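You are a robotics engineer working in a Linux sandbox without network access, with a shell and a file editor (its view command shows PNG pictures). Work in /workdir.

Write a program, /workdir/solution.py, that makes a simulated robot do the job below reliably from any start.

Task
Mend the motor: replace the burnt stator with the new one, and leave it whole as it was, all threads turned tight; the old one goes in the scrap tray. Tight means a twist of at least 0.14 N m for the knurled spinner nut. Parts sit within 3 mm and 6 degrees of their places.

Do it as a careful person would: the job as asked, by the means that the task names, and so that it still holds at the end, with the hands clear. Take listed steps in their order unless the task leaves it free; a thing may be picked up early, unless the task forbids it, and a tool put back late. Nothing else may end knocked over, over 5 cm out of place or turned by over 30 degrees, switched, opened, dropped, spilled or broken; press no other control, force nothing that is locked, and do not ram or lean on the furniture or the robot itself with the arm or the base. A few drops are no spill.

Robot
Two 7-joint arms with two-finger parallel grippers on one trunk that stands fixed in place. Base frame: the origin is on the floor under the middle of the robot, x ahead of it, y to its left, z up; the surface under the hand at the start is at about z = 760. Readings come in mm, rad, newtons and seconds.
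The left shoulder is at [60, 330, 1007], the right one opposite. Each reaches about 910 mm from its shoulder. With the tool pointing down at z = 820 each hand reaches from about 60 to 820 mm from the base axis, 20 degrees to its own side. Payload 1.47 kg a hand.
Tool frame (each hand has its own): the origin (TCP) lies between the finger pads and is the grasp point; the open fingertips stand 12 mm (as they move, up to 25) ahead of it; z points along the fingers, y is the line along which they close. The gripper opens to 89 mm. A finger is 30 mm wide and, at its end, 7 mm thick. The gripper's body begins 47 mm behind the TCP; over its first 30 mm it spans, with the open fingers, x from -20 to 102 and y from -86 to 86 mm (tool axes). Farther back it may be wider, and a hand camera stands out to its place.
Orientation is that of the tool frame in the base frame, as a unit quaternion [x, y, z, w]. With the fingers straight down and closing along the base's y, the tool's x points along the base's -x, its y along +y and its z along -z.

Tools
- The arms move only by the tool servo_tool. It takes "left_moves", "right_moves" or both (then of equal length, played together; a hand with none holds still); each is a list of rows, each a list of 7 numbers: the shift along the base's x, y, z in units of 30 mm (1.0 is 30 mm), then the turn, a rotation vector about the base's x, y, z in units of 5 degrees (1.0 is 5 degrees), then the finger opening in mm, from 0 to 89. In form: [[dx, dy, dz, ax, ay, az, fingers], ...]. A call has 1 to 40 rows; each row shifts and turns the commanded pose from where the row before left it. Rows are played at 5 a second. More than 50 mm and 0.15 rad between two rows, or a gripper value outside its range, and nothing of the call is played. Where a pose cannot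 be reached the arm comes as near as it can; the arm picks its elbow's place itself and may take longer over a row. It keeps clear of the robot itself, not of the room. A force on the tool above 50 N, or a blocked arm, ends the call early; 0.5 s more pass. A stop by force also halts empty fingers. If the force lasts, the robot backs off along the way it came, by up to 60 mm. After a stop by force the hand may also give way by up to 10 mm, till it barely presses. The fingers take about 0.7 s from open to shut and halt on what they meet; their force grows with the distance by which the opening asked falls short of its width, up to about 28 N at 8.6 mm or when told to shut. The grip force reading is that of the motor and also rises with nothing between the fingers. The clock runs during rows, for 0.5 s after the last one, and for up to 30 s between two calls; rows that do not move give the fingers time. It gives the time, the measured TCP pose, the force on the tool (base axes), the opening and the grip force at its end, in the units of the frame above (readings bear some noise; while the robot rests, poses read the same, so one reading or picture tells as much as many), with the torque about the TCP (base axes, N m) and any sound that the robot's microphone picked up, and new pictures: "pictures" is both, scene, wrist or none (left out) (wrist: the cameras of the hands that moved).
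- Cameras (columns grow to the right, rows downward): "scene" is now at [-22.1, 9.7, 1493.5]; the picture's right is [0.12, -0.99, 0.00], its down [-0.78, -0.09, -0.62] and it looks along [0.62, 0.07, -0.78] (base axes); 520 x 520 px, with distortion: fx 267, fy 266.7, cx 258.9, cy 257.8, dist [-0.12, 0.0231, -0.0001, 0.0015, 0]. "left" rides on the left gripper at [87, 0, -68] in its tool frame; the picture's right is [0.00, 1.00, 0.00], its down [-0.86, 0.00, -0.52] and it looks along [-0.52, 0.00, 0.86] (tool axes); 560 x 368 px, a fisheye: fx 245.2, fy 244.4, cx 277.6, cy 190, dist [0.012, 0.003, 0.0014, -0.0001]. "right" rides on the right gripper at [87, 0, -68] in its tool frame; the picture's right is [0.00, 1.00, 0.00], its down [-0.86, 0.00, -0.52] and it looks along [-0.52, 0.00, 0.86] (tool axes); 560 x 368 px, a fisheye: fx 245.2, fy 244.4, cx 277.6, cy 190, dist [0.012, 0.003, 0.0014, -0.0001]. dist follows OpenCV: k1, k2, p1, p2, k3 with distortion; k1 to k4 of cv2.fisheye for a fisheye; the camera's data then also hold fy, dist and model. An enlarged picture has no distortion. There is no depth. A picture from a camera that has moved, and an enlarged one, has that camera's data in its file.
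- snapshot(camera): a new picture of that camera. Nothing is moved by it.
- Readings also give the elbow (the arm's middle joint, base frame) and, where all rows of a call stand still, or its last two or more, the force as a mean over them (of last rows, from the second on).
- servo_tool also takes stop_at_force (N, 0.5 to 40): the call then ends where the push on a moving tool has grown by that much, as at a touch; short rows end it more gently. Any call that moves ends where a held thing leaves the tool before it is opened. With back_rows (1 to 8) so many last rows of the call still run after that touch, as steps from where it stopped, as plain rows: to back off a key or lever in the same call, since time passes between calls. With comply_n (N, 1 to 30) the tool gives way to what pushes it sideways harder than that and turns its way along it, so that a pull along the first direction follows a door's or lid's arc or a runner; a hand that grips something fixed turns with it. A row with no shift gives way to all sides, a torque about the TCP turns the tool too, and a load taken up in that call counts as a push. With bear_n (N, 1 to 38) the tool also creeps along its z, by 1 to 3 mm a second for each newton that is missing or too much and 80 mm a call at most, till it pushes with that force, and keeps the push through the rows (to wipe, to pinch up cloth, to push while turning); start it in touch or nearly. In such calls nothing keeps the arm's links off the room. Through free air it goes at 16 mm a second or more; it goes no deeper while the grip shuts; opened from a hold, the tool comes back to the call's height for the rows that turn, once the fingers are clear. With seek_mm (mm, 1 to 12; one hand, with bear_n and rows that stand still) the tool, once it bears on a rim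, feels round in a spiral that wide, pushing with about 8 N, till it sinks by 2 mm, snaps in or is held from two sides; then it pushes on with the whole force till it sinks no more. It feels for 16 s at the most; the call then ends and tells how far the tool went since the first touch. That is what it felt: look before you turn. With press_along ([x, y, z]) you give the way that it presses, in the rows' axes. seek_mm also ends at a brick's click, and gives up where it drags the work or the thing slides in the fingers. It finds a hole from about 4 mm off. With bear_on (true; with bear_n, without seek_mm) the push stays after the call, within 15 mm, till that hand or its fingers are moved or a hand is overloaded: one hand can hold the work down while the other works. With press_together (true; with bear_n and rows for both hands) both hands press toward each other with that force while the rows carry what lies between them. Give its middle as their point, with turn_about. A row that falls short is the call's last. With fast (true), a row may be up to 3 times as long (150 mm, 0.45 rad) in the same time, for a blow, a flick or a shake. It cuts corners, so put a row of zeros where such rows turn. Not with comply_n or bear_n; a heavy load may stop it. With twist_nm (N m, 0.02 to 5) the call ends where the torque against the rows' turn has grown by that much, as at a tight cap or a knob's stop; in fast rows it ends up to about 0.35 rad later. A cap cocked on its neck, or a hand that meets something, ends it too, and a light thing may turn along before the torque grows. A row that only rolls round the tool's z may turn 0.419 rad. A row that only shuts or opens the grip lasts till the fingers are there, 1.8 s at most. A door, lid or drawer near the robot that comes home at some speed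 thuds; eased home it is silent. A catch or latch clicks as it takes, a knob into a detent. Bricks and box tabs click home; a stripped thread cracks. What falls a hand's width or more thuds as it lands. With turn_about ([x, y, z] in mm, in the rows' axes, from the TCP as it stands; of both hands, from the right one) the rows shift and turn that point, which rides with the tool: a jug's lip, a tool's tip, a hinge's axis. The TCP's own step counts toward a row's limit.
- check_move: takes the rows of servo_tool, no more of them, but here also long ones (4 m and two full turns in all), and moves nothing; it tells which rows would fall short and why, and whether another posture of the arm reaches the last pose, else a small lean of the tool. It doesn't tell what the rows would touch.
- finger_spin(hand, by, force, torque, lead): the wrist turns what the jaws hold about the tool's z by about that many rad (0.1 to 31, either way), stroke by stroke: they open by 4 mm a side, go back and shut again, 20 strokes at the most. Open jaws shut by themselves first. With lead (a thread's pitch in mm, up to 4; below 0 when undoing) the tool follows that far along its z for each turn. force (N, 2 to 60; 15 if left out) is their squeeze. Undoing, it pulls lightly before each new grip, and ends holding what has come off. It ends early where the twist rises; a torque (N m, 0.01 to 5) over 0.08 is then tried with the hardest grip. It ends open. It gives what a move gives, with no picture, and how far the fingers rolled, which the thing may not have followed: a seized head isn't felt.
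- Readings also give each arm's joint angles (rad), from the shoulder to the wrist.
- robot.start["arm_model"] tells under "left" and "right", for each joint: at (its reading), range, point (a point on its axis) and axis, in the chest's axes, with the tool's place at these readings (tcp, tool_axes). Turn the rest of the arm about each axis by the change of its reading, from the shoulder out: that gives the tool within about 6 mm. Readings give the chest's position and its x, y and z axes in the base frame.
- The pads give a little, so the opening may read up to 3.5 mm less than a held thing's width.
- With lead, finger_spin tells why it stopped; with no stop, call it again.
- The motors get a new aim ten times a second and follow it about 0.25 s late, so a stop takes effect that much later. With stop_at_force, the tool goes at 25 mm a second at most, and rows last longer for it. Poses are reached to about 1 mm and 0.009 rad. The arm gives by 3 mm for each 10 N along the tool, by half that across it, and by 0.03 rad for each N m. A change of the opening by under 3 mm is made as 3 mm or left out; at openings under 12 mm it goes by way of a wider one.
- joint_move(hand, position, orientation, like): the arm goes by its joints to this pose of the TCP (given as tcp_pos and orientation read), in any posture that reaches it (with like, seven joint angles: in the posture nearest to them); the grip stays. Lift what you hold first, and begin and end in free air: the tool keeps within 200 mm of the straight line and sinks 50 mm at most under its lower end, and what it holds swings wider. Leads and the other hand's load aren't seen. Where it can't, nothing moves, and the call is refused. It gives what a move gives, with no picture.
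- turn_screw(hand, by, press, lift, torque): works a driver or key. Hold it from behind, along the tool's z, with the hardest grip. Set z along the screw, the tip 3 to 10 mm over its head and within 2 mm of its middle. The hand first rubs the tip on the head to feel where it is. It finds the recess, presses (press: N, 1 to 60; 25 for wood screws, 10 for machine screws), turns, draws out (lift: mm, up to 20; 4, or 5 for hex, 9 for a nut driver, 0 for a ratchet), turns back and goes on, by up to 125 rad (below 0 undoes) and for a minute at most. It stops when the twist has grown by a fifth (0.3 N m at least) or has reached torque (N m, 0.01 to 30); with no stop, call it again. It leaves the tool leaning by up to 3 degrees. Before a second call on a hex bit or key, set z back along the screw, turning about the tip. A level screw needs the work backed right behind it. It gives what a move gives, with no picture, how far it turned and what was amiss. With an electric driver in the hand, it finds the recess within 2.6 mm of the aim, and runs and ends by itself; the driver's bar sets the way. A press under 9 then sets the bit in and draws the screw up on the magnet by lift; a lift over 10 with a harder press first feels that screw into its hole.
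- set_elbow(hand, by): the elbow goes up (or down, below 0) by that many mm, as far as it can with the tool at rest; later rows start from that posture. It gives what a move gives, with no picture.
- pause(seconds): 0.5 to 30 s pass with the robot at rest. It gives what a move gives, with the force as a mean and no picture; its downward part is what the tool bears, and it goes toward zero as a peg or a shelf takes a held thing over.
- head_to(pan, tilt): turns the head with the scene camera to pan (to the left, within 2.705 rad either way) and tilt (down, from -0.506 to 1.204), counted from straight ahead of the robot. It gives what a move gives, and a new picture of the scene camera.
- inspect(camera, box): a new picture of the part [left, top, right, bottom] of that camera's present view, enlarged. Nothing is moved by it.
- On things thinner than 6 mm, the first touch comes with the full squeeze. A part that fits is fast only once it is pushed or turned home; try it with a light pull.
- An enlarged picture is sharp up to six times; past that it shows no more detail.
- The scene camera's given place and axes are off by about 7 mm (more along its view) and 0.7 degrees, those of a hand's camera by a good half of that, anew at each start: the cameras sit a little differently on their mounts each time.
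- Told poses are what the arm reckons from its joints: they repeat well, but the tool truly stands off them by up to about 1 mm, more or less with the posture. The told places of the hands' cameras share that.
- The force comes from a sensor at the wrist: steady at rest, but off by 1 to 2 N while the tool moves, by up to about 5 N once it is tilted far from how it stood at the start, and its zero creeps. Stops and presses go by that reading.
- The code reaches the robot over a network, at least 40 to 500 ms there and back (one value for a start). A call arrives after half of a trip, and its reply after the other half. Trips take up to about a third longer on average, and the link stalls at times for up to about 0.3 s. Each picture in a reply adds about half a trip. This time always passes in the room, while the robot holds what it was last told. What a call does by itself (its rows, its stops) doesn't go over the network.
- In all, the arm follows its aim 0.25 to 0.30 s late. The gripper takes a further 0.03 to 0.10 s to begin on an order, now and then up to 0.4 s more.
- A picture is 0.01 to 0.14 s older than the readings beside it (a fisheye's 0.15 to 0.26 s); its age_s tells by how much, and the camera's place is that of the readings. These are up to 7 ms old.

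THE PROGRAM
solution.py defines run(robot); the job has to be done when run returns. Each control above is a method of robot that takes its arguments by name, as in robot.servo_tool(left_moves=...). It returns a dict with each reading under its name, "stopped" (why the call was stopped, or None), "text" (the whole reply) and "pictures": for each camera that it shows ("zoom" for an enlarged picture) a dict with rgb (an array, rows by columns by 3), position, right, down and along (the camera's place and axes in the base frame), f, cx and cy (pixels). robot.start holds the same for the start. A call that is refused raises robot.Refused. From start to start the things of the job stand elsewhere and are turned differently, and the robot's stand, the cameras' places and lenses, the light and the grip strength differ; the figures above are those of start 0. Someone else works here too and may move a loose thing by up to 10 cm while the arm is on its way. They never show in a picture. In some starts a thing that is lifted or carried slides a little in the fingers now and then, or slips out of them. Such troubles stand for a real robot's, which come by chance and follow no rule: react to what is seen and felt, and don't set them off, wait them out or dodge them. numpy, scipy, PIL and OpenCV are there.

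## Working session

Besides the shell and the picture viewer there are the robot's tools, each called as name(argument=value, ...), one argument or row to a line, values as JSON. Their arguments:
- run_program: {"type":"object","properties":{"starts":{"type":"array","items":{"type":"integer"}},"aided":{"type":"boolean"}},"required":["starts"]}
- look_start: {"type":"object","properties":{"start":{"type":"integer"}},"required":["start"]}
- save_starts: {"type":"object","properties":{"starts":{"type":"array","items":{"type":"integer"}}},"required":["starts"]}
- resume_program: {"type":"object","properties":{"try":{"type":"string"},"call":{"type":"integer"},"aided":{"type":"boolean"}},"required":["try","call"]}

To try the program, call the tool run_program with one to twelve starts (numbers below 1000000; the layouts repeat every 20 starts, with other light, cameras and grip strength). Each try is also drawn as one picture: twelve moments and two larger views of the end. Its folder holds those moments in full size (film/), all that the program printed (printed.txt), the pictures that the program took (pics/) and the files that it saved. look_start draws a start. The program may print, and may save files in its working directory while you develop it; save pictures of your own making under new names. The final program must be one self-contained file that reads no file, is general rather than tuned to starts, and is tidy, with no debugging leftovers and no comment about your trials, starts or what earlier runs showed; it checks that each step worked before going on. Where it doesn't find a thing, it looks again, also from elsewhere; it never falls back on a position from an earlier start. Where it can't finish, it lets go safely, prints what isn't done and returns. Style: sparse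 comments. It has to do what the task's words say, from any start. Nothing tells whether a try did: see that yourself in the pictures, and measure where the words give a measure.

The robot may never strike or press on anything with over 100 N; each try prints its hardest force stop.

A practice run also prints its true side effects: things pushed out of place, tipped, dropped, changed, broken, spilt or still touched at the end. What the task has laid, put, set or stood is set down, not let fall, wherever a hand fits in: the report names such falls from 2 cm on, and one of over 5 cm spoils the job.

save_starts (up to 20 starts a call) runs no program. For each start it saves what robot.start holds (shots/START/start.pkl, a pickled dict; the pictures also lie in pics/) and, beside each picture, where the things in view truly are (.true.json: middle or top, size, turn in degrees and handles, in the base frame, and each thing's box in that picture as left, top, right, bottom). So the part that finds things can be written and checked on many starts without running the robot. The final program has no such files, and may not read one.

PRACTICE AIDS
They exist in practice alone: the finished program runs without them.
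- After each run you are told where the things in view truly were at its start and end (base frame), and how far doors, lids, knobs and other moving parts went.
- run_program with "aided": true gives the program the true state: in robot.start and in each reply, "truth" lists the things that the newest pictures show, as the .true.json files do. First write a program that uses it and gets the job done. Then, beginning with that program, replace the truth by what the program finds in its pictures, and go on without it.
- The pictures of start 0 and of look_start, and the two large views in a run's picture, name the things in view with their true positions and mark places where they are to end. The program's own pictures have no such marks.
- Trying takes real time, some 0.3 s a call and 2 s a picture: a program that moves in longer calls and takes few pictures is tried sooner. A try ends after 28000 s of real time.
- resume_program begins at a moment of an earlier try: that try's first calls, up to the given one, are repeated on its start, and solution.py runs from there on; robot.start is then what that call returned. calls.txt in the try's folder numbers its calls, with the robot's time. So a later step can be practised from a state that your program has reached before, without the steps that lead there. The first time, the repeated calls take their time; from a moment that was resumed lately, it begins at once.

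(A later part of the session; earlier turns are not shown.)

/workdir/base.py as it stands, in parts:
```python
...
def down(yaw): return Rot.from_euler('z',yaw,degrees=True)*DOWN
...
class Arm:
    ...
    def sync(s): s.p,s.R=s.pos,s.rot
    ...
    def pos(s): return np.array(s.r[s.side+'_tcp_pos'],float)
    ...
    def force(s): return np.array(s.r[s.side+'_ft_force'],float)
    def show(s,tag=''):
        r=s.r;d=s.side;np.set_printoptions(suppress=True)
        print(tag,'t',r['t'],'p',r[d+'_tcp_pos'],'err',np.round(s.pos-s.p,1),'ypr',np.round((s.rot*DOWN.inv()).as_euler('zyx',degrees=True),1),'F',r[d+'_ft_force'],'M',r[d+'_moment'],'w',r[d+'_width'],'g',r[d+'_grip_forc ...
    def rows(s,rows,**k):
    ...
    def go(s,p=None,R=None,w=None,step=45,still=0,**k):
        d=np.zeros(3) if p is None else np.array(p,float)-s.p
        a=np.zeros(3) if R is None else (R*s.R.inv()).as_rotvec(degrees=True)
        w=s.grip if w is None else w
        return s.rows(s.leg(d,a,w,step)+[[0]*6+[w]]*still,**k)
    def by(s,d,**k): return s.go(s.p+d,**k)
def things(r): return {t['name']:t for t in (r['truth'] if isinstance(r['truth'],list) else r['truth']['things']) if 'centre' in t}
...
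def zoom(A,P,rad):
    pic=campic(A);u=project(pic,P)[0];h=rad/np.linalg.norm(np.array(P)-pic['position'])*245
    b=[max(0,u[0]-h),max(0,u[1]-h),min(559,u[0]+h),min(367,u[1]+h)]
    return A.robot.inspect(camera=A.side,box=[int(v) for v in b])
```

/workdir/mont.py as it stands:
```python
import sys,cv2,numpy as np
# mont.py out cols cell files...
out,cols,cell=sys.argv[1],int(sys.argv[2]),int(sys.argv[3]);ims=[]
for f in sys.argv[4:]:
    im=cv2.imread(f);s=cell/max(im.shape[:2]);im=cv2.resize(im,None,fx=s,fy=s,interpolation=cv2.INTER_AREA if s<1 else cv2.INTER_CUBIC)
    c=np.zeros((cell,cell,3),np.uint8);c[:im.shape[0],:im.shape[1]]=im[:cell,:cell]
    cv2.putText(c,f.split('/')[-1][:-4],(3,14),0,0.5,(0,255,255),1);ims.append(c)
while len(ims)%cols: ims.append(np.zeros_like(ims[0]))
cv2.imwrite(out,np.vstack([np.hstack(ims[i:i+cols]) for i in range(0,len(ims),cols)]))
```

View /workdir/tmp/m.png

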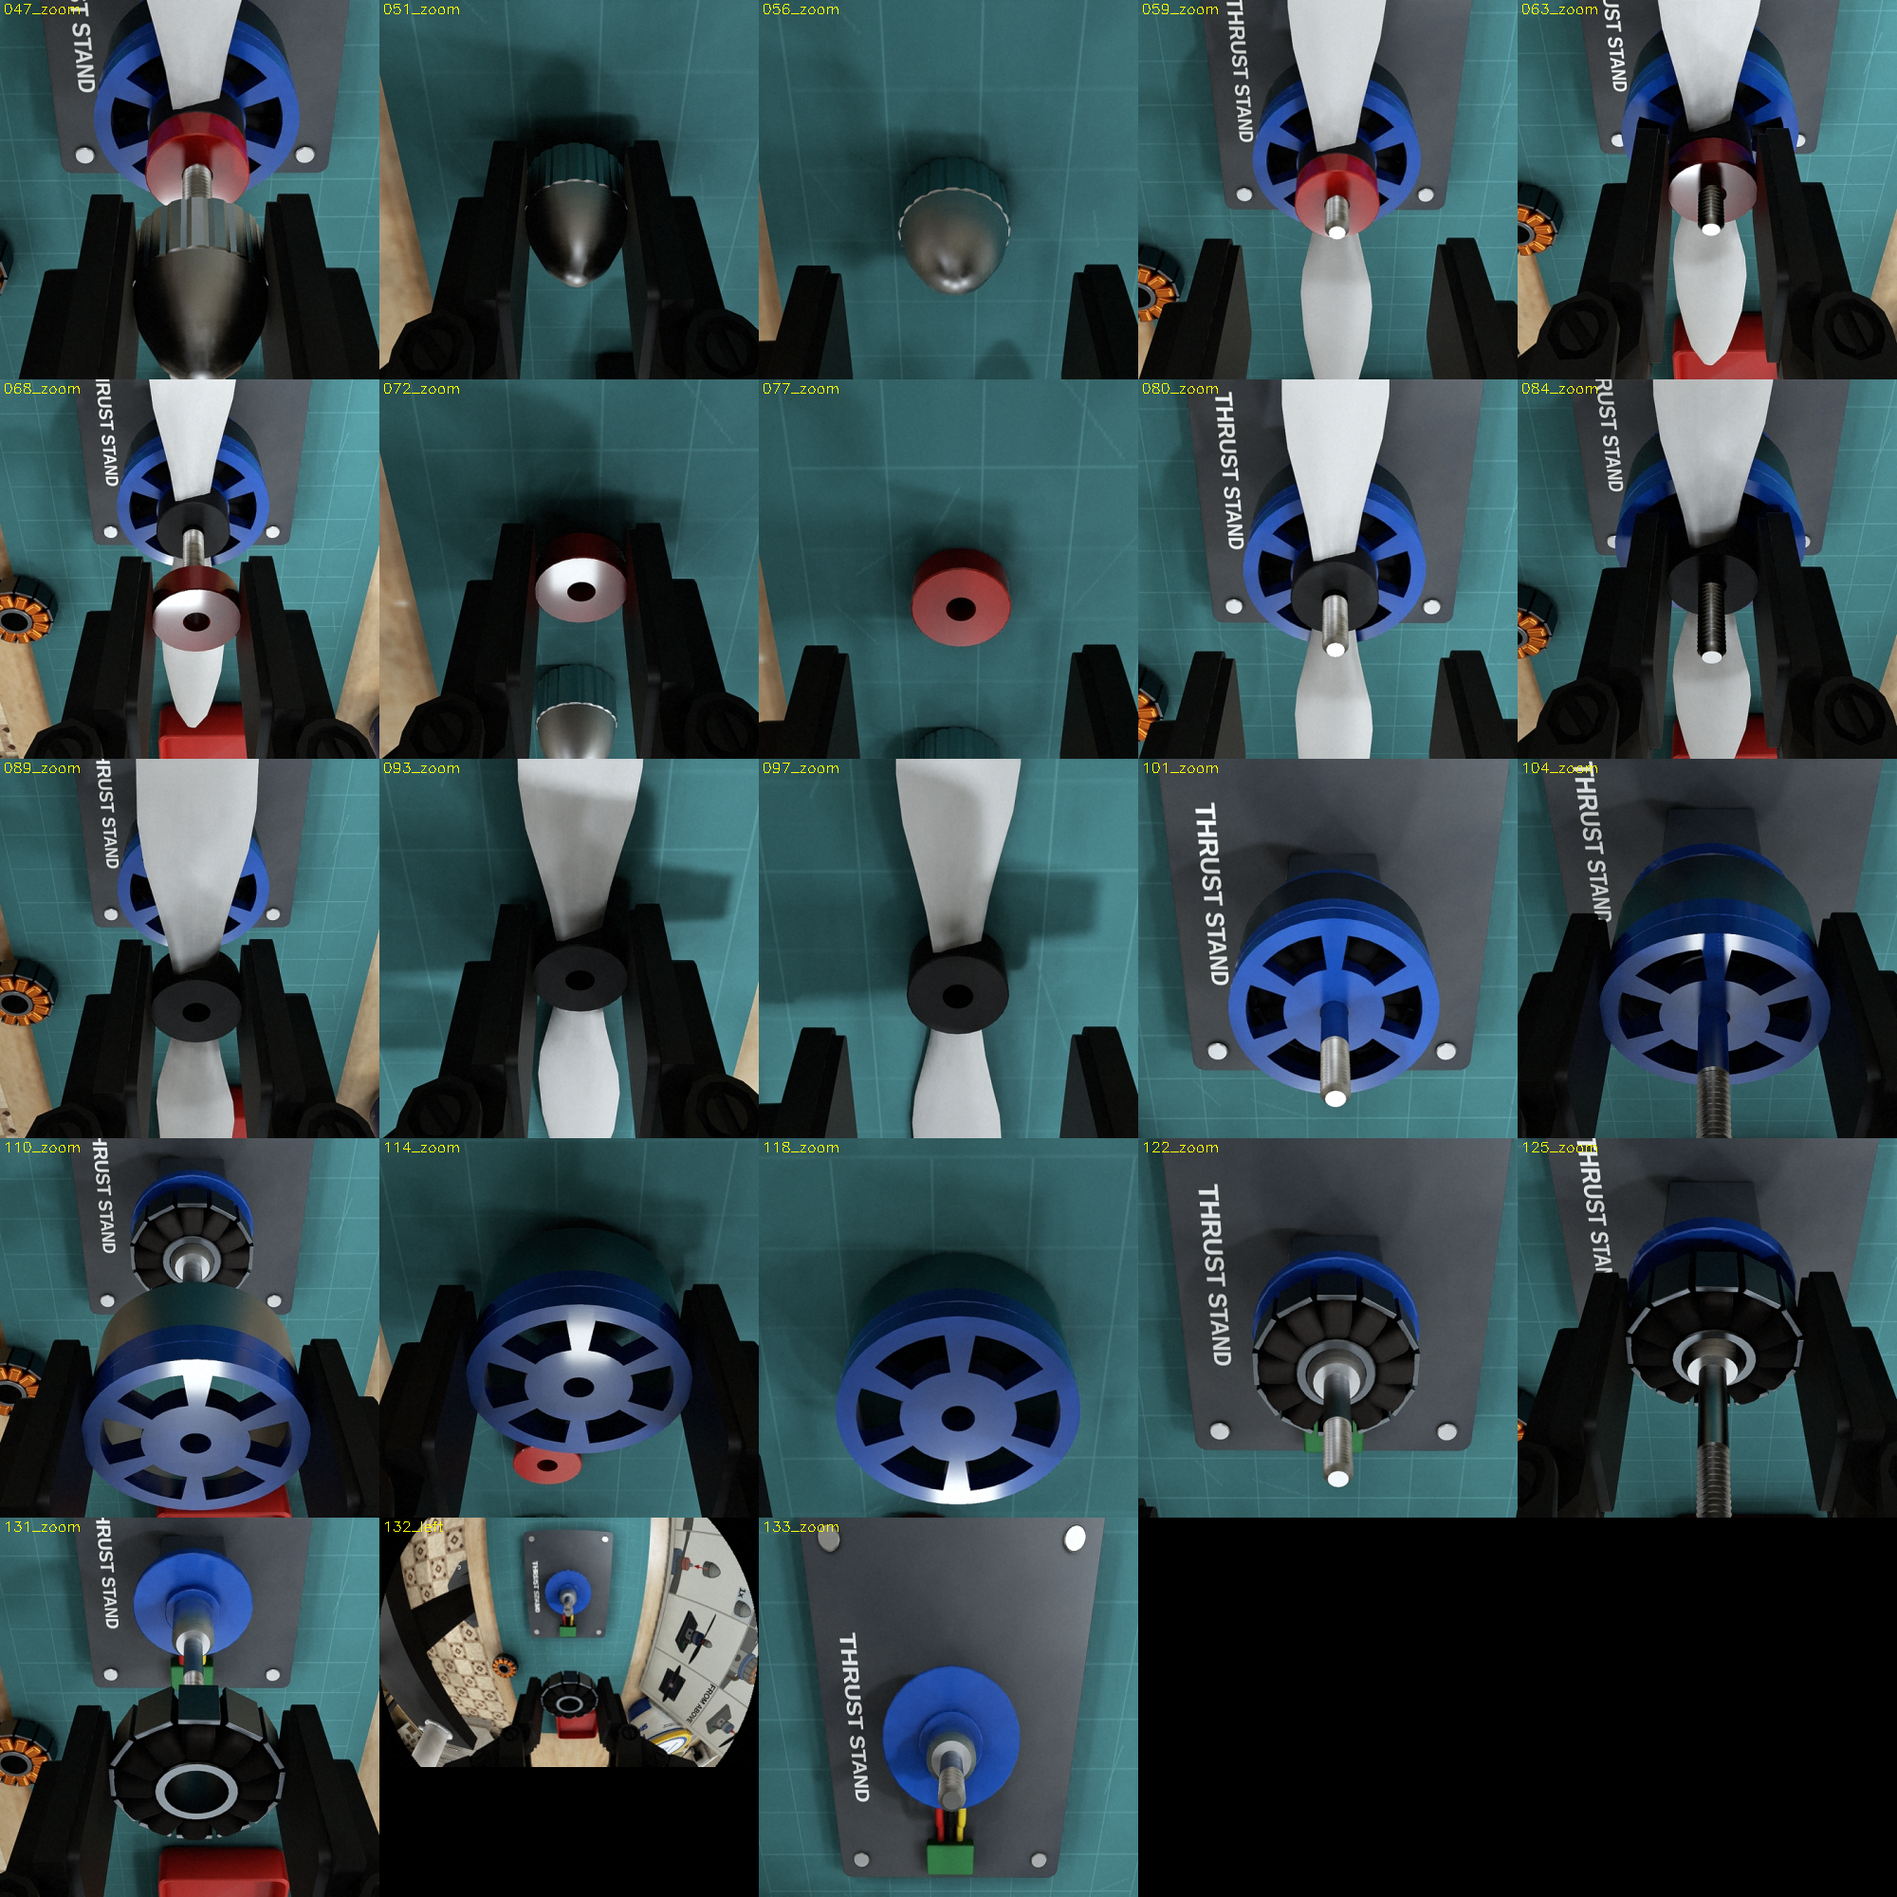

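```bash
cd /workdir; sed -i 's/(r\[.stopped.\] or ..)\[:110\]/(r["stopped"] or "")[:24]/' base.py; cat > e.py <<'E'
def tr(r,names):
    T=things(r)
    print('   TRUTH',[(n[-8:],T[n]['centre'],T[n].get('yaw'),T[n].get('tilt')) for n in T if any(k in n for k in names)])
def roll(L,deg,dz=0,w=None):
    n=int(np.ceil(abs(deg)/23.5));w=L.grip if w is None else w
    return [[0,0,0,0,0,deg/n/5,w]]*n
def fine(L,xy):
    L.by([*(np.array(xy)-L.pos[:2]),0])
def run(robot):
    L=Arm(robot,'left'); c=np.array([556.8,145.8]);L.R=down(270)
    for x,y in ((627,-116),(677,-66),(627,-216),(657,-30),(700,-20)):
        r=robot.check_move(left_moves=[[(x-L.p[0])/30,(y-L.p[1])/30,(800-L.p[2])/30,0,0,0,0]]);print(x,y,r['text'][:330].replace('\n',' '))
    L.go([577,-116,860]);zoom(L,[577,-116,780],70)
    L.go([577,-116,803]);L.by([0,0,-8],step=2,stop_at_force=3);L.show('tray')
    L.go(w=50);L.by([0,0,80]);zoom(L,[577,-116,780],70)
    L.go([460,29,890],down(270),w=60);zoom(L,[460,29,780],40)
    L.go([460,29,796]);L.go(w=0);L.show('new');zoom(L,[460,29,780],40)
    L.go([460,29,907]);L.go([*c,907]);tr(zoom(L,[*c,880],40),['stator'])
    def insert(name,zseat,zs,offs):
        for o in offs:
            L.go([*(c+o),zs]);fine(L,c+o);p=L.pos
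            L.go([*L.p[:2],zseat-2],step=3,stop_at_force=5);print(name,o,'from',np.round(p[:2]-c,1),'left',round(L.pos[2]-zseat,1),'at',np.round(L.pos[:2]-c,1),L.force)
            if o is not offs[-1]: L.go([*L.p[:2],zs],step=15)
    insert('stator',847,870,[(2,0),(1,0),(0,1),(0,0)])
    L.go(w=55);L.go([*c,915]);tr(zoom(L,[*c,840],40),['stator','stand'])
    for name,xy,z,w,zseat,zs,offs in (('bell',(512.5,420.4),801.2,48,851,884,[(1.5,0),(0,1),(0,0)]),('prop',(607.2,360.4),795.4,22,870.5,903,[(0,0)]),('washer',(502.9,354.9),794.9,22,881,902,[(2,0),(1.4,0),(0.8,0),(0,-1.4),(0,0)]),('nut',(501.6,296),795.4,24,895,903,[(0,0)])):
        L.go([*xy,915],w=w+16);L.go([*xy,z]);fine(L,xy);L.go(w=0);L.go([*xy,915]);L.go([*c,915])
        if name=='nut': break
        insert(name,zseat,zs,offs)
        L.go(w=w+14);L.go([*c,915]);tr(zoom(L,[*c,850],40),[name])
    L.rows(roll(L,np.degrees(2.85-L.j7)));L.go([*c,903]);fine(L,c)
    L.go([*L.p[:2],888],step=2,stop_at_force=4);L.show('nut on')
E
cat base.py e.py > solution.py
```

```text
(no output)
```

resume_program(
  try="007_start0",
  call=109,
  aided=true,
)

```text
start 0: the program ran to its end; ended at 275 s after 108 calls; force stops 0; side effects: motor nut is still touched; picture: runs/008_start0/film.png
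truly, at the start (base frame, mm): new stator middle [460.0, 29.0, 777.0], turned -173.0 degrees; motor bell middle [557.0, 146.0, 831.0], turned -90.0 degrees; long carbon propeller middle [557.0, 146.0, 849.0], turned -90.0 degrees; red drive washer middle [557.0, 146.0, 859.0], turned -90.0 degrees; knurled spinner nut middle [557.0, 146.0, 877.0], turned -90.0 degrees; scrap tray top [577.0, -116.0, 773.0], turned -90.0 degrees; scrap tray middle [577.0, -116.0, 781.0], turned -90.0 degrees; lid middle [734.0, -105.0, 866.0], turned -90.0 degrees; propeller tub middle [734.0, -105.0, 814.0], turned -90.0 degrees; thrust stand middle [557.0, 146.0, 821.0], turned -90.0 degrees; teal kit board middle [557.0, 146.0, 764.0], turned -90.0 degrees
truly, at the end (base frame, mm): new stator middle [557.0, 146.0, 828.0], turned -165.0 degrees; motor bell middle [557.0, 146.0, 831.0], turned -90.0 degrees; long carbon propeller middle [557.0, 146.0, 849.0], turned -90.0 degrees; red drive washer middle [557.0, 146.0, 859.0], turned -91.0 degrees; knurled spinner nut middle [561.0, 143.0, 887.0], turned -86.0 degrees; burnt stator middle [577.0, -114.0, 781.0], turned -91.0 degrees; scrap tray top [577.0, -115.0, 773.0], turned -90.0 degrees; thrust stand middle [557.0, 146.0, 821.0], turned -90.0 degrees; teal kit board middle [557.0, 146.0, 764.0], turned -90.0 degrees; motor leaflet middle [775.0, 146.0, 875.0], turned -90.0 degrees; scrap tray middle [577.0, -115.0, 781.0], turned -90.0 degrees; lid middle [734.0, -105.0, 866.0], turned -90.0 degrees; propeller tub middle [734.0, -105.0, 814.0], turned -90.0 degrees; drone remote middle [775.0, 431.0, 775.0], turned -83.0 degrees; rear left drone arm middle [897.0, -50.0, 787.0], turned to 52.0 degrees (shut 0.0, open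 52.0); green drone middle [934.0, 29.0, 783.0], turned 108.0 degrees
truly, parts that move: rear left drone arm turns from 0 (shut) to 52 (open) degrees: 52 at the start, 52 to 52 on the way, 52 at the end
 0.0 rad; no clear posture reaches the last pose from here; it does with the tool turned by [-0.192, -0.192, 0.0] rad about the base axes)
627 -216 left hand would fall short: row 1 (row 1: the arm is stretched; short by 85.0 mm and 0.0 rad; no clear posture reaches the last pose from here; it does with the tool turned by [-0.367, -0.367, 0.0] rad about the base axes)
657 -30 every row is in reach
700 -20 left hand would fall short: row 1 (row 1: the arm is stretched; short by 7.0 mm and 0.0 rad; no clear posture reaches the last pose from here; it does with the tool turned by [0.0, -0.262, 0.0] rad about the base axes)
tray t 153.1 p [577.6, -115.6, 799.9] err [0.6 0.4 0. ] ypr [-89.8   0.2  -0. ] F [0.5, -0.3, 0.4] M [0.04, 0.05, 0.0] w 40.8 g 27.6 j7 2.201 stopped in row 4 (left h 
new t 162.8 p [460.3, 29.3, 796.2] err [0.3 0.3 0.2] ypr [-89.9   0.   -0. ] F [0.5, 0.0, 0.3] M [0.01, 0.06, 0.0] w 40.8 g 27.7 j7 2.384  
   TRUTH [('w stator', [558.0, 145.0, 887.0], -169.0, 1), ('t stator', [577.0, -114.0, 781.0], -91.0, 0)]
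stator (2, 0) from [2.1 0.1] left 19.2 at [3.  0.5] [0.2 0.1 0.5]
stator (1, 0) from [0.8 0. ] left 17.9 at [0.3 0.5] [-0.6  0.  -0.3]
stator (0, 1) from [0.  0.3] left 0.3 at [-0.1  0.3] [0.2 0.1 0. ]
stator (0, 0) from [ 0.7 -0.2] left 17.0 at [-0.2  0.2] [-0.1  0.5  0. ]
   TRUTH [('w stator', [557.0, 146.0, 828.0], -165.0, 0), ('t stator', [577.0, -114.0, 781.0], -91.0, 0), ('st stand', [557.0, 146.0, 821.0], -90.0, 0)]
bell (1.5, 0) from [0.4 0. ] left 18.0 at [0.4 0. ] [-3.3  1.2  2.1]
bell (0, 1) from [0.1 1. ] left 18.0 at [-0.3  0.9] [ 0.1 -1.1  1.3]
bell (0, 0) from [ 0.5 -0.1] left 18.1 at [0.2 0.2] [0.  0.  0.8]
   TRUTH [('tor bell', [556.0, 146.0, 831.0], -90.0, 0)]
prop (0, 0) from [0.1 0. ] left -0.7 at [-0.1 -0.2] [0.  0.1 1.1]
   TRUTH [('ropeller', [557.0, 146.0, 849.0], -90.0, 0), ('ller tub', [734.0, -105.0, 814.0], -90.0, 0)]
washer (2, 0) from [ 1.8 -0.2] left 17.7 at [2.5 0.8] [-0.1  0.   0.7]
washer (1.4, 0) from [ 1.6 -0.6] left 17.7 at [ 2.3 -0.8] [-0.1  0.   0.7]
washer (0.8, 0) from [ 0.1 -0.2] left 2.0 at [ 0.4 -0.1] [ 0.1 -0.3  0.4]
washer (0, -1.4) from [-0.7 -1.1] left 17.6 at [ 0.4 -1.7] [ 0.3 -0.3  0.7]
washer (0, 0) from [ 0.7 -0.1] left 16.3 at [ 0.6 -0.1] [-0.2  0.1  0.3]
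   TRUTH [('e washer', [557.0, 146.0, 859.0], -91.0, 0)]
nut on t 275.3 p [556.4, 145.5, 897.3] err [ 0.  -0.1  0. ] ypr [-40.7   0.1  -0.1] F [-0.1, -0.1, 0.7] M [0.02, 0.02, 0.0] w 23.2 g 28.6 j7 2.82 stopped in row 7 (left h
```

```bash
cd /workdir; d=$(ls -d runs/* | tail -1); cut -c1-400 $d/printed.txt ; tail -1 $d/calls.txt; python3 mont.py tmp/m.png 5 320 $(ls $d/pics/*.png)
```

```text
627 -116 every row is in reach
677 -66 left hand would fall short: row 1 (row 1: the arm is stretched; short by 12.0 mm and 0.0 rad; no clear posture reaches the last pose from here; it does with the tool turned by [-0.192, -0.192, 0.0] rad about the base axes)
627 -216 left hand would fall short: row 1 (row 1: the arm is stretched; short by 85.0 mm and 0.0 rad; no clear posture reaches the last pose from here; it does with the tool turned by [-0.367, -0.367, 0.0] rad about the base axes)
657 -30 every row is in reach
700 -20 left hand would fall short: row 1 (row 1: the arm is stretched; short by 7.0 mm and 0.0 rad; no clear posture reaches the last pose from here; it does with the tool turned by [0.0, -0.262, 0.0] rad about the base axes)
tray t 153.1 p [577.6, -115.6, 799.9] err [0.6 0.4 0. ] ypr [-89.8   0.2  -0. ] F [0.5, -0.3, 0.4] M [0.04, 0.05, 0.0] w 40.8 g 27.6 j7 2.201 stopped in row 4 (left h 
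new t 162.8 p [460.3, 29.3, 796.2] err [0.3 0.3 0.2] ypr [-89.9   0.   -0. ] F [0.5, 0.0, 0.3] M [0.01, 0.06, 0.0] w 40.8 g 27.7 j7 2.384  
   TRUTH [('w stator', [558.0, 145.0, 887.0], -169.0, 1), ('t stator', [577.0, -114.0, 781.0], -91.0, 0)]
stator (2, 0) from [2.1 0.1] left 19.2 at [3.  0.5] [0.2 0.1 0.5]
stator (1, 0) from [0.8 0. ] left 17.9 at [0.3 0.5] [-0.6  0.  -0.3]
stator (0, 1) from [0.  0.3] left 0.3 at [-0.1  0.3] [0.2 0.1 0. ]
stator (0, 0) from [ 0.7 -0.2] left 17.0 at [-0.2  0.2] [-0.1  0.5  0. ]
   TRUTH [('w stator', [557.0, 146.0, 828.0], -165.0, 0), ('t stator', [577.0, -114.0, 781.0], -91.0, 0), ('st stand', [557.0, 146.0, 821.0], -90.0, 0)]
bell (1.5, 0) from [0.4 0. ] left 18.0 at [0.4 0. ] [-3.3  1.2  2.1]
bell (0, 1) from [0.1 1. ] left 18.0 at [-0.3  0.9] [ 0.1 -1.1  1.3]
bell (0, 0) from [ 0.5 -0.1] left 18.1 at [0.2 0.2] [0.  0.  0.8]
   TRUTH [('tor bell', [556.0, 146.0, 831.0], -90.0, 0)]
prop (0, 0) from [0.1 0. ] left -0.7 at [-0.1 -0.2] [0.  0.1 1.1]
   TRUTH [('ropeller', [557.0, 146.0, 849.0], -90.0, 0), ('ller tub', [734.0, -105.0, 814.0], -90.0, 0)]
washer (2, 0) from [ 1.8 -0.2] left 17.7 at [2.5 0.8] [-0.1  0.   0.7]
washer (1.4, 0) from [ 1.6 -0.6] left 17.7 at [ 2.3 -0.8] [-0.1  0.   0.7]
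washer (0.8, 0) from [ 0.1 -0.2] left 2.0 at [ 0.4 -0.1] [ 0.1 -0.3  0.4]
washer (0, -1.4) from [-0.7 -1.1] left 17.6 at [ 0.4 -1.7] [ 0.3 -0.3  0.7]
washer (0, 0) from [ 0.7 -0.1] left 16.3 at [ 0.6 -0.1] [-0.2  0.1  0.3]
   TRUTH [('e washer', [557.0, 146.0, 859.0], -91.0, 0)]
nut on t 275.3 p [556.4, 145.5, 897.3] err [ 0.  -0.1  0. ] ypr [-40.7   0.1  -0.1] F [-0.1, -0.1, 0.7] M [0.02, 0.02, 0.0] w 23.2 g 28.6 j7 2.82 stopped in row 7 (left h 
217 275.3 s servo_tool
```

View /workdir/tmp/m.png

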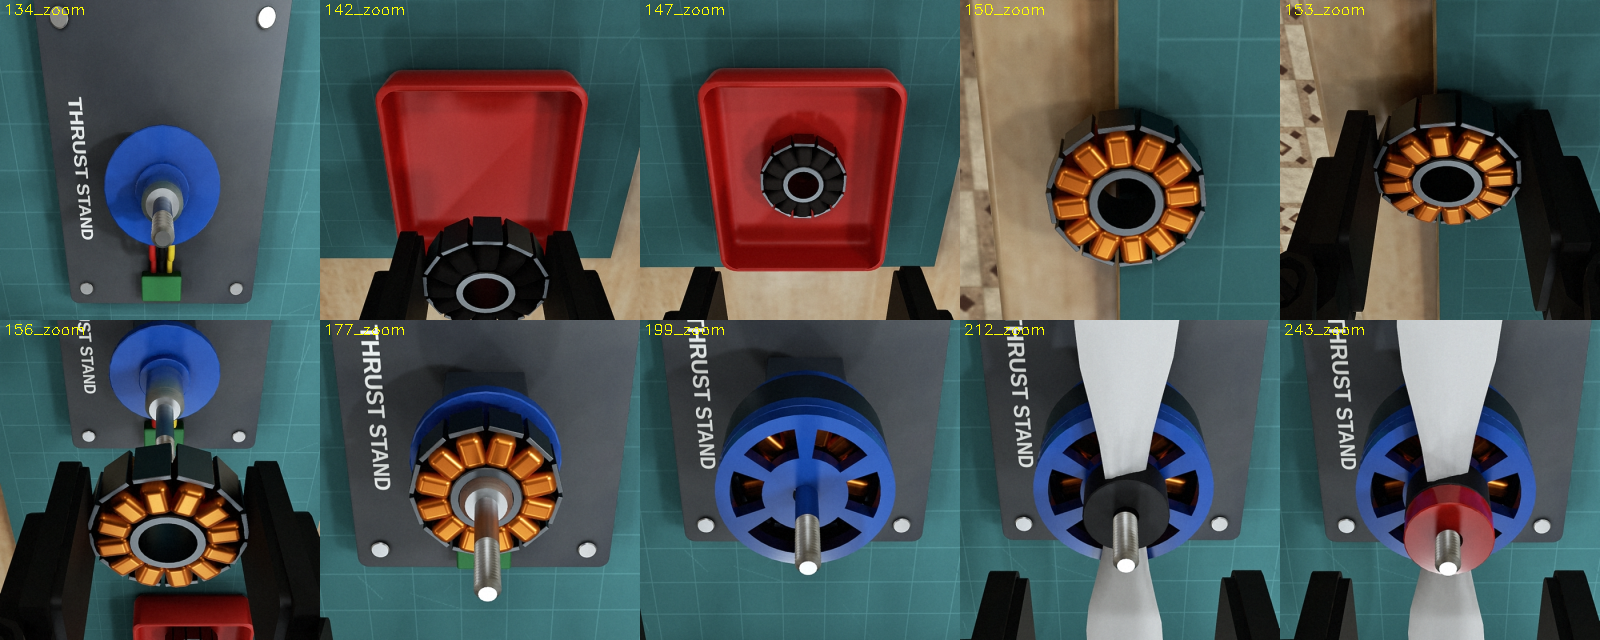

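```bash
cd /workdir; grep -n inspect runs/008_start0/calls.txt | tail -5; cat > e.py <<'E'
def tr(r,names):
    T=things(r)
    print('   TRUTH',[(n[-8:],T[n]['centre'],T[n].get('yaw'),T[n].get('tilt')) for n in T if any(k in n for k in names)])
def run(robot):
    L=Arm(robot,'left'); c=np.array([556.8,145.7]);L.R=down(270);L.show()
    zseat=881
    def rep(tag,t0): print(tag,'dt',round(L.r['t']-t0,1),'left',round(L.pos[2]-zseat,1),'at',np.round(L.pos[:2]-c,1),L.force,(L.r['stopped'] or '')[:150])
    for mode in ('comply','seek'):
        for o in ((0.8,0),(0,1.0),(-1.8,1)):
            L.go([*(c+o),905],down(270));L.go([*(c+o),901],step=4);t0=L.r['t'];print('from',np.round(L.pos[:2]-c,1))
            if mode=='comply':
                L.go([*L.p[:2],zseat-3],step=3,stop_at_force=12,comply_n=1.5);rep(mode,t0)
            else:
                L.r=robot.servo_tool(left_moves=[[0]*7]*2,bear_n=8,seek_mm=4);rep(mode,t0)
                print([ (k,v) for k,v in L.r.items() if not k.startswith(('left','right','chest','head')) and k not in('text','pictures','truth','t','stopped')])
            L.sync();L.go([*L.p[:2],905],step=12)
        tr(zoom(L,[*c,880],35),['washer','stand'])
E
cat base.py e.py > solution.py
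```

```text
129:129 166.8 s inspect
147:147 188.4 s inspect
167:167 214.6 s inspect
179:179 230.3 s inspect
207:207 262.2 s inspect
```

resume_program(
  try="008_start0",
  call=185,
  aided=true,
)

```text
start 0: the program ran to its end; ended at 312 s after 26 calls; force stops 3, the hardest at 70 N; side effects: none; picture: runs/009_start0/film.png
truly, at the start (base frame, mm): new stator middle [460.0, 29.0, 777.0], turned -173.0 degrees; motor bell middle [557.0, 146.0, 831.0], turned -90.0 degrees; long carbon propeller middle [557.0, 146.0, 849.0], turned -90.0 degrees; red drive washer middle [557.0, 146.0, 859.0], turned -90.0 degrees; knurled spinner nut middle [557.0, 146.0, 877.0], turned -90.0 degrees; scrap tray top [577.0, -116.0, 773.0], turned -90.0 degrees; scrap tray middle [577.0, -116.0, 781.0], turned -90.0 degrees; lid middle [734.0, -105.0, 866.0], turned -90.0 degrees; propeller tub middle [734.0, -105.0, 814.0], turned -90.0 degrees; thrust stand middle [557.0, 146.0, 821.0], turned -90.0 degrees; teal kit board middle [557.0, 146.0, 764.0], turned -90.0 degrees
truly, at the end (base frame, mm): new stator middle [460.0, 29.0, 777.0], turned -173.0 degrees; motor bell middle [583.0, 394.0, 781.0], turned -95.0 degrees; long carbon propeller middle [653.0, 165.0, 774.0], turned -71.0 degrees; red drive washer middle [503.0, 355.0, 773.0], turned -94.0 degrees; knurled spinner nut middle [502.0, 297.0, 783.0], turned -133.0 degrees; burnt stator middle [560.0, 32.0, 777.0], turned -113.0 degrees; scrap tray top [577.0, -116.0, 773.0], turned -90.0 degrees; thrust stand middle [557.0, 146.0, 821.0], turned -90.0 degrees; teal kit board middle [557.0, 146.0, 764.0], turned -90.0 degrees; motor leaflet middle [775.0, 146.0, 875.0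], turned -90.0 degrees; scrap tray middle [577.0, -116.0, 781.0], turned -90.0 degrees; lid middle [734.0, -105.0, 866.0], turned -90.0 degrees; propeller tub middle [734.0, -105.0, 814.0], turned -90.0 degrees; drone remote middle [775.0, 431.0, 775.0], turned -83.0 degrees; rear left drone arm middle [897.0, -50.0, 787.0], turned to 52.0 degrees (shut 0.0, open 52.0); green drone middle [934.0, 29.0, 783.0], turned 108.0 degrees
truly, parts that move: rear left drone arm turns from 0 (shut) to 52 (open) degrees: 52 at the start, 52 to 52 on the way, 52 at the end
 t 237.5 p [561.6, 216.7, 937.6] err [0. 0. 0.] ypr [-89.8   0.1  -0.4] F [0.3, 0.1, 0.3] M [-0.01, 0.05, 0.01] w 0.0 g 22.8 j7 1.754  
from [0.9 0.7]
comply dt 1.7 left 16.3 at [1.3 0.6] [-0.2  0.2  1.8] stopped in row 6 (left hand): the force on the tool changed by as much as was asked; the commanded pose now lies on the row's line, as far along as th
from [0.6 1.1]
comply dt 1.7 left 16.1 at [0.8 1.3] [-0.8  0.3  1.8] stopped in row 6 (left hand): the force on the tool changed by as much as was asked; the commanded pose now lies on the row's line, as far along as th
from [-1.1  0.2]
comply dt 1.8 left 16.1 at [-0.9  0.2] [-0.8  0.4  2.7] stopped in row 6 (left hand): the force on the tool changed by as much as was asked; the commanded pose now lies on the row's line, as far along as th
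   TRUTH [('e washer', [503.0, 355.0, 773.0], -94.0, 0), ('st stand', [557.0, 146.0, 821.0], -90.0, 0)]
from [ 1.1 -0.4]
seek dt 17.5 left 16.0 at [2.2 3.9] [-3.3 -2.1  8.5] 
[('the left tool went since the first touch', [1.0, 4.4, 0.0]), ('stops so far', '3, the hardest at 70 N')]
from [0.7 4.4]
seek dt 17.3 left 16.1 at [3.7 4.5] [-2.3  1.2  7.5] 
[('the left tool went since the first touch', [3.3, 0.4, 0.0]), ('stops so far', '3, the hardest at 70 N')]
from [-1.7  0.9]
seek dt 17.3 left 15.9 at [-4.4 -0.2] [ 2.7 -1.3  8.4] 
[('the left tool went since the first touch', [-3.1, -1.0, -0.1]), ('stops so far', '3, the hardest at 70 N')]
   TRUTH [('e washer', [503.0, 355.0, 773.0], -94.0, 0), ('st stand', [557.0, 146.0, 821.0], -90.0, 0)]
```

```bash
cd /workdir; d=$(ls -d runs/* | tail -1); cut -c1-400 $d/printed.txt ; tail -1 $d/calls.txt
```

```text
 t 237.5 p [561.6, 216.7, 937.6] err [0. 0. 0.] ypr [-89.8   0.1  -0.4] F [0.3, 0.1, 0.3] M [-0.01, 0.05, 0.01] w 0.0 g 22.8 j7 1.754  
from [0.9 0.7]
comply dt 1.7 left 16.3 at [1.3 0.6] [-0.2  0.2  1.8] stopped in row 6 (left hand): the force on the tool changed by as much as was asked; the commanded pose now lies on the row's line, as far along as th
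from [0.6 1.1]
comply dt 1.7 left 16.1 at [0.8 1.3] [-0.8  0.3  1.8] stopped in row 6 (left hand): the force on the tool changed by as much as was asked; the commanded pose now lies on the row's line, as far along as th
from [-1.1  0.2]
comply dt 1.8 left 16.1 at [-0.9  0.2] [-0.8  0.4  2.7] stopped in row 6 (left hand): the force on the tool changed by as much as was asked; the commanded pose now lies on the row's line, as far along as th
   TRUTH [('e washer', [503.0, 355.0, 773.0], -94.0, 0), ('st stand', [557.0, 146.0, 821.0], -90.0, 0)]
from [ 1.1 -0.4]
seek dt 17.5 left 16.0 at [2.2 3.9] [-3.3 -2.1  8.5] 
[('the left tool went since the first touch', [1.0, 4.4, 0.0]), ('stops so far', '3, the hardest at 70 N')]
from [0.7 4.4]
seek dt 17.3 left 16.1 at [3.7 4.5] [-2.3  1.2  7.5] 
[('the left tool went since the first touch', [3.3, 0.4, 0.0]), ('stops so far', '3, the hardest at 70 N')]
from [-1.7  0.9]
seek dt 17.3 left 15.9 at [-4.4 -0.2] [ 2.7 -1.3  8.4] 
[('the left tool went since the first touch', [-3.1, -1.0, -0.1]), ('stops so far', '3, the hardest at 70 N')]
   TRUTH [('e washer', [503.0, 355.0, 773.0], -94.0, 0), ('st stand', [557.0, 146.0, 821.0], -90.0, 0)]
211 311.7 s inspect
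```

```bash
cd /workdir; diff <(head -185 runs/008_start0/calls.txt) <(head -185 runs/009_start0/calls.txt) | head -8; paste <(head -185 runs/008_start0/calls.txt) <(head -185 runs/009_start0/calls.txt) | awk 'NR%8==0 || (NR>106 && NR<122)' ; ls runs/009_start0/film
```

```text
115,185c115,185
< 115 150.3 s servo_tool
< 116 150.4 s inspect
< 117 151.7 s servo_tool
< 118 153.1 s servo_tool
< 119 154.2 s servo_tool
< 120 155.3 s servo_tool
< 121 155.5 s inspect
8 16.1 s servo_tool	8 16.1 s servo_tool
16 34.7 s servo_tool	16 34.7 s servo_tool
24 53.4 s servo_tool	24 53.4 s servo_tool
32 68.2 s snapshot	32 68.2 s snapshot
40 76.6 s servo_tool	40 76.6 s servo_tool
48 83.0 s inspect	48 83.0 s inspect
56 91.8 s inspect	56 91.8 s inspect
64 100.3 s servo_tool	64 100.3 s servo_tool
72 108.5 s servo_tool	72 108.5 s servo_tool
80 116.7 s servo_tool	80 116.7 s servo_tool
88 125.3 s servo_tool	88 125.3 s servo_tool
96 132.9 s inspect	96 132.9 s inspect
104 141.6 s servo_tool	104 141.6 s servo_tool
107 144.9 s inspect	107 144.9 s inspect
108 146.1 s servo_tool	108 146.1 s servo_tool
109 146.3 s inspect	109 146.3 s inspect
110 146.6 s check_move	110 146.6 s check_move
111 146.7 s check_move	111 146.7 s check_move
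112 146.9 s check_move	112 146.9 s check_move
113 147.0 s check_move	113 147.0 s check_move
114 147.2 s check_move	114 147.2 s check_move
115 150.3 s servo_tool	115 149.1 s servo_tool
116 150.4 s inspect	116 149.3 s inspect
117 151.7 s servo_tool	117 150.4 s servo_tool
118 153.1 s servo_tool	118 151.9 s servo_tool
119 154.2 s servo_tool	119 153.2 s servo_tool
120 155.3 s servo_tool	120 154.5 s servo_tool
121 155.5 s inspect	121 154.6 s inspect
128 166.7 s servo_tool	128 162.4 s servo_tool
136 175.9 s servo_tool	136 172.1 s servo_tool
144 185.9 s servo_tool	144 182.7 s servo_tool
152 196.2 s servo_tool	152 193.1 s servo_tool
160 207.2 s servo_tool	160 205.9 s servo_tool
168 216.4 s servo_tool	168 215.3 s servo_tool
176 228.0 s servo_tool	176 226.5 s servo_tool
184 237.0 s servo_tool	184 235.8 s servo_tool
00_146s.png
01_154s.png
02_164s.png
03_183s.png
04_193s.png
05_206s.png
06_217s.png
07_229s.png
08_241s.png
09_291s.png
10_311s.png
11_312s.png
```

```bash
cd /workdir; sed -n 50,54p runs/007_start0/calls.txt; python3 - <<'E'
s=open('e.py').read()
s=s.replace("L.show()\n","L.show()\n    if L.width<15: return\n").replace("(L.r['stopped'] or '')[:150]","(L.r['stopped'] or '')[:90]")
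s=s.replace("        tr(zoom","        tr(zoom")
open('e.py','w').write(s)
E
cat base.py e.py > solution.py
```

```text
50 85.2 s servo_tool
51 86.3 s servo_tool
52 87.6 s servo_tool
53 87.8 s inspect
54 90.3 s servo_tool
```

resume_program(
  try="007_start0",
  call=53,
  aided=true,
)

```text
start 0: the program ran to its end; ended at 150 s after 26 calls; force stops 0; side effects: motor washer is still touched; picture: runs/010_start0/film.png
truly, at the start (base frame, mm): new stator middle [460.0, 29.0, 777.0], turned -173.0 degrees; motor bell middle [557.0, 146.0, 831.0], turned -90.0 degrees; long carbon propeller middle [557.0, 146.0, 849.0], turned -90.0 degrees; red drive washer middle [557.0, 146.0, 859.0], turned -90.0 degrees; knurled spinner nut middle [557.0, 146.0, 877.0], turned -90.0 degrees; scrap tray top [577.0, -116.0, 773.0], turned -90.0 degrees; scrap tray middle [577.0, -116.0, 781.0], turned -90.0 degrees; lid middle [734.0, -105.0, 866.0], turned -90.0 degrees; propeller tub middle [734.0, -105.0, 814.0], turned -90.0 degrees; thrust stand middle [557.0, 146.0, 821.0], turned -90.0 degrees; teal kit board middle [557.0, 146.0, 764.0], turned -90.0 degrees
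truly, at the end (base frame, mm): new stator middle [460.0, 29.0, 777.0], turned -173.0 degrees; motor bell middle [557.0, 146.0, 831.0], turned -90.0 degrees; long carbon propeller middle [557.0, 146.0, 849.0], turned -90.0 degrees; red drive washer middle [554.0, 143.0, 880.0], turned -94.0 degrees; knurled spinner nut middle [502.0, 297.0, 783.0], turned -133.0 degrees; burnt stator middle [557.0, 146.0, 828.0], turned -90.0 degrees; scrap tray top [577.0, -116.0, 773.0], turned -90.0 degrees; thrust stand middle [557.0, 146.0, 821.0], turned -90.0 degrees; teal kit board middle [557.0, 146.0, 764.0], turned -90.0 degrees; motor leaflet middle [775.0, 146.0, 875.0], turned -90.0 degrees; scrap tray middle [577.0, -116.0, 781.0], turned -90.0 degrees; lid middle [734.0, -105.0, 866.0], turned -90.0 degrees; propeller tub middle [734.0, -105.0, 814.0], turned -90.0 degrees; drone remote middle [775.0, 431.0, 775.0], turned -83.0 degrees; rear left drone arm middle [897.0, -50.0, 787.0], turned to 52.0 degrees (shut 0.0, open 52.0); green drone middle [934.0, 29.0, 783.0], turned 108.0 degrees
truly, parts that move: rear left drone arm turns from 0 (shut) to 52 (open) degrees: 52 at the start, 52 to 52 on the way, 52 at the end
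 t 87.8 p [557.0, 145.8, 905.9] err [0. 0. 0.] ypr [-90.   0.  -0.] F [0.1, -0.4, 0.1] M [0.06, 0.01, 0.0] w 21.9 g 27.9 j7 1.698  
from [1.  0.2]
comply dt 1.5 left 17.0 at [ 0.5 -0.1] [-0.7 -0.4  1.6] stopped in row 5 (left hand): the force on the tool changed by as much as was asked; the c
from [0.9 1. ]
comply dt 1.5 left 16.7 at [0.4 0.3] [-1.7 -0.1  0.3] stopped in row 5 (left hand): the force on the tool changed by as much as was asked; the c
from [-0.9  1. ]
comply dt 2.3 left 1.6 at [-0.1  0.8] [-1.7  0.7  9. ] 
   TRUTH [('e washer', [556.0, 147.0, 879.0], -94.0, 1), ('st stand', [557.0, 146.0, 821.0], -90.0, 0)]
from [0.2 0.1]
seek dt 9.0 left -0.6 at [ 0.2 -0.2] [-0.3 -0.3  1.7] stopped in row 2 (left hand): it sank and bears again, or is held from two sides; the comm
[('the left tool went since the first touch', [0.0, -0.3, -2.4]), ('stopped in row 2 (left hand)', 'it sank and bears again, or is held from two sides; the commanded pose is now the measured one')]
from [0.2 1.1]
seek dt 11.3 left -0.9 at [0.6 0.2] [-1.7 -0.5  1.6] stopped in row 2 (left hand): it sank and bears again, or is held from two sides; the comm
[('the left tool went since the first touch', [0.1, -0.1, -2.2]), ('stopped in row 2 (left hand)', 'it sank and bears again, or is held from two sides; the commanded pose is now the measured one')]
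from [-1.4  0.9]
seek dt 18.5 left -2.0 at [-0.9 -0.2] [ 1.5  4.5 10. ] 
[('the left tool went since the first touch', [-0.2, -1.1, -2.8])]
   TRUTH [('e washer', [554.0, 143.0, 880.0], -94.0, 1), ('st stand', [557.0, 146.0, 821.0], -90.0, 0)]
```

```bash
cd /workdir; cat > e.py <<'E'
def tr(r,names):
    T=things(r)
    print('   TRUTH',[(n[-8:],T[n]['centre'],T[n].get('yaw'),T[n].get('tilt')) for n in T if any(k in n for k in names)])
def wiggle(L,r,twist,push,n=10):
    s=np.linspace(0,1,n+1);rad=r*np.minimum(1,np.minimum(s,1-s)*n/1.5);a=2*np.pi*s*1.3
    P=np.c_[rad*np.cos(a),rad*np.sin(a),-push*np.minimum(1,s*n/2)]
    tw=twist*np.array([0]+[(-1)**((i)//2) for i in range(1,n)]+[0])
    L.rows([[*(d/30),0,0,t/5,L.grip] for d,t in zip(np.diff(P,axis=0),np.diff(tw))])
def fit(L,c,zseat,twist):
    t0=L.r['t'];log=[];k=0;last=1e9
    for i in range(7):
        L.go([*L.p[:2],zseat-1.5],step=3,stop_at_force=4)
        left=L.pos[2]-zseat;log.append(('d',round(left,1)))
        if left<0.7: break
        k=k+1 if last-left<1 else 0;last=left
        wiggle(L,1.3+0.7*k,twist,1.8)
        log.append(('w',round(L.pos[2]-zseat,1),np.round(L.pos[:2]-c,1).tolist(),L.force.tolist()))
        if L.pos[2]-zseat<left-1: L.by([*(L.force[:2]*0.2),0]) if np.hypot(*L.force[:2])>2.5 else None
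    print('  dt',round(L.r['t']-t0,1),*log)
def run(robot):
    L=Arm(robot,'left'); c=np.array([556.8,145.7]);L.R=down(270)
    if L.width<15: return
    for twist in (0,4):
        for o in ((0.6,0),(0,1.3),(-1.5,1),(1,-1.7)):
            L.go([*(c+o),902],down(270));print(twist,o,'from',np.round(L.pos[:2]-c,1))
            fit(L,c,880.7,twist)
            L.go([*L.pos[:2],905],step=12)
        tr(zoom(L,[*c,880],35),['washer','stand']);print(L.pos)
E
cat base.py e.py > solution.py
```

```text
(no output)
```

resume_program(
  try="007_start0",
  call=53,
  aided=true,
)

```text
start 0: the program ran to its end; ended at 195 s after 64 calls; force stops 0; side effects: motor washer is still touched; picture: runs/011_start0/film.png
truly, at the start (base frame, mm): new stator middle [460.0, 29.0, 777.0], turned -173.0 degrees; motor bell middle [557.0, 146.0, 831.0], turned -90.0 degrees; long carbon propeller middle [557.0, 146.0, 849.0], turned -90.0 degrees; red drive washer middle [557.0, 146.0, 859.0], turned -90.0 degrees; knurled spinner nut middle [557.0, 146.0, 877.0], turned -90.0 degrees; scrap tray top [577.0, -116.0, 773.0], turned -90.0 degrees; scrap tray middle [577.0, -116.0, 781.0], turned -90.0 degrees; lid middle [734.0, -105.0, 866.0], turned -90.0 degrees; propeller tub middle [734.0, -105.0, 814.0], turned -90.0 degrees; thrust stand middle [557.0, 146.0, 821.0], turned -90.0 degrees; teal kit board middle [557.0, 146.0, 764.0], turned -90.0 degrees
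truly, at the end (base frame, mm): new stator middle [460.0, 29.0, 777.0], turned -173.0 degrees; motor bell middle [557.0, 146.0, 831.0], turned -91.0 degrees; long carbon propeller middle [557.0, 146.0, 849.0], turned -91.0 degrees; red drive washer middle [559.0, 144.0, 883.0], turned -94.0 degrees; knurled spinner nut middle [502.0, 297.0, 783.0], turned -133.0 degrees; burnt stator middle [557.0, 146.0, 828.0], turned -90.0 degrees; scrap tray top [578.0, -116.0, 773.0], turned -90.0 degrees; thrust stand middle [558.0, 146.0, 821.0], turned -90.0 degrees; teal kit board middle [558.0, 146.0, 764.0], turned -90.0 degrees; motor leaflet middle [775.0, 146.0, 875.0], turned -90.0 degrees; scrap tray middle [578.0, -116.0, 781.0], turned -90.0 degrees; lid middle [734.0, -105.0, 866.0], turned -90.0 degrees; propeller tub middle [734.0, -105.0, 814.0], turned -90.0 degrees; drone remote middle [775.0, 431.0, 775.0], turned -83.0 degrees; rear left drone arm middle [897.0, -50.0, 787.0], turned to 52.0 degrees (shut 0.0, open 52.0); green drone middle [934.0, 29.0, 783.0], turned 108.0 degrees
truly, parts that move: rear left drone arm turns from 0 (shut) to 52 (open) degrees: 52 at the start, 52 to 52 on the way, 52 at the end
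0 (0.6, 0) from [0.2 0. ]
  dt 6.2 ('d', np.float64(17.5)) ('w', np.float64(15.3), [0.3, 0.1], [-2.4, 0.1, -0.8]) ('d', np.float64(0.3))
0 (0, 1.3) from [0.1 1.2]
  dt 16.9 ('d', np.float64(2.1)) ('w', np.float64(2.0), [0.3, 0.4], [-1.3, -1.3, 3.5]) ('d', np.float64(2.0)) ('w', np.float64(1.9), [0.5, 0.4], [-4.1, 0.0, 9.5]) ('d', np.float64(1.9)) ('w', np.float64(1.9), [0.6, 0.4], [-4.3, -0.3, 9.5]) ('d', np.float64(1.9)) ('w', np.float64(-0.3), [0.4, 0.1], [-2.3, -0.8, 5.7]) ('d', np.float64(-0.3))
0 (-1.5, 1) from [-0.6  0.8]
  dt 2.3 ('d', np.float64(-0.1))
0 (1, -1.7) from [ 1.4 -2.1]
  dt 28.4 ('d', np.float64(17.9)) ('w', np.float64(17.9), [2.5, -2.3], [1.0, 0.4, 3.2]) ('d', np.float64(17.9)) ('w', np.float64(17.8), [2.3, -1.9], [0.2, 0.7, 4.0]) ('d', np.float64(17.9)) ('w', np.float64(14.5), [0.6, -0.3], [-2.5, 3.0, 0.9]) ('d', np.float64(1.9)) ('w', np.float64(1.8), [0.5, -0.2], [-5.0, 3.4, 5.6]) ('d', np.float64(1.7)) ('w', np.float64(1.7), [0.7, -0.3], [-7.6, 3.9, 11.1]) ('d', np.float64(1.7)) ('w', np.float64(1.7), [0.8, -0.4], [-5.5, 3.7, 10.1]) ('d', np.float64(1.7)) ('w', np.float64(1.7), [0.8, -0.7], [-5.3, 3.6, 10.0])
   TRUTH [('e washer', [559.0, 144.0, 883.0], -94.0, 2), ('st stand', [557.0, 146.0, 821.0], -90.0, 0)]
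[558.4 143.6 904.6]
4 (0.6, 0) from [ 1.8 -0.4]
  dt 2.7 ('d', np.float64(-0.4))
4 (0, 1.3) from [0.4 0.8]
  dt 6.1 ('d', np.float64(1.9)) ('w', np.float64(-0.4), [0.5, 0.1], [-0.3, -0.8, 0.2]) ('d', np.float64(-0.5))
4 (-1.5, 1) from [-0.9 -0.1]
  dt 2.3 ('d', np.float64(-0.4))
4 (1, -1.7) from [ 2.3 -2.7]
  dt 23.6 ('d', np.float64(17.5)) ('w', np.float64(17.4), [2.6, -2.6], [0.6, -0.2, 3.4]) ('d', np.float64(17.4)) ('w', np.float64(17.8), [3.1, -2.2], [1.3, 0.1, 3.3]) ('d', np.float64(17.7)) ('w', np.float64(14.2), [1.3, -0.9], [-2.5, 2.8, 0.7]) ('d', np.float64(12.9)) ('w', np.float64(11.1), [0.7, -1.0], [-1.6, 2.7, 0.6]) ('d', np.float64(0.9)) ('w', np.float64(-0.4), [0.7, -1.0], [-0.6, 2.1, 0.8]) ('d', np.float64(-0.4))
   TRUTH [('e washer', [559.0, 144.0, 883.0], -94.0, 2), ('st stand', [558.0, 146.0, 821.0], -90.0, 0)]
[558.8 143.7 904.5]
```

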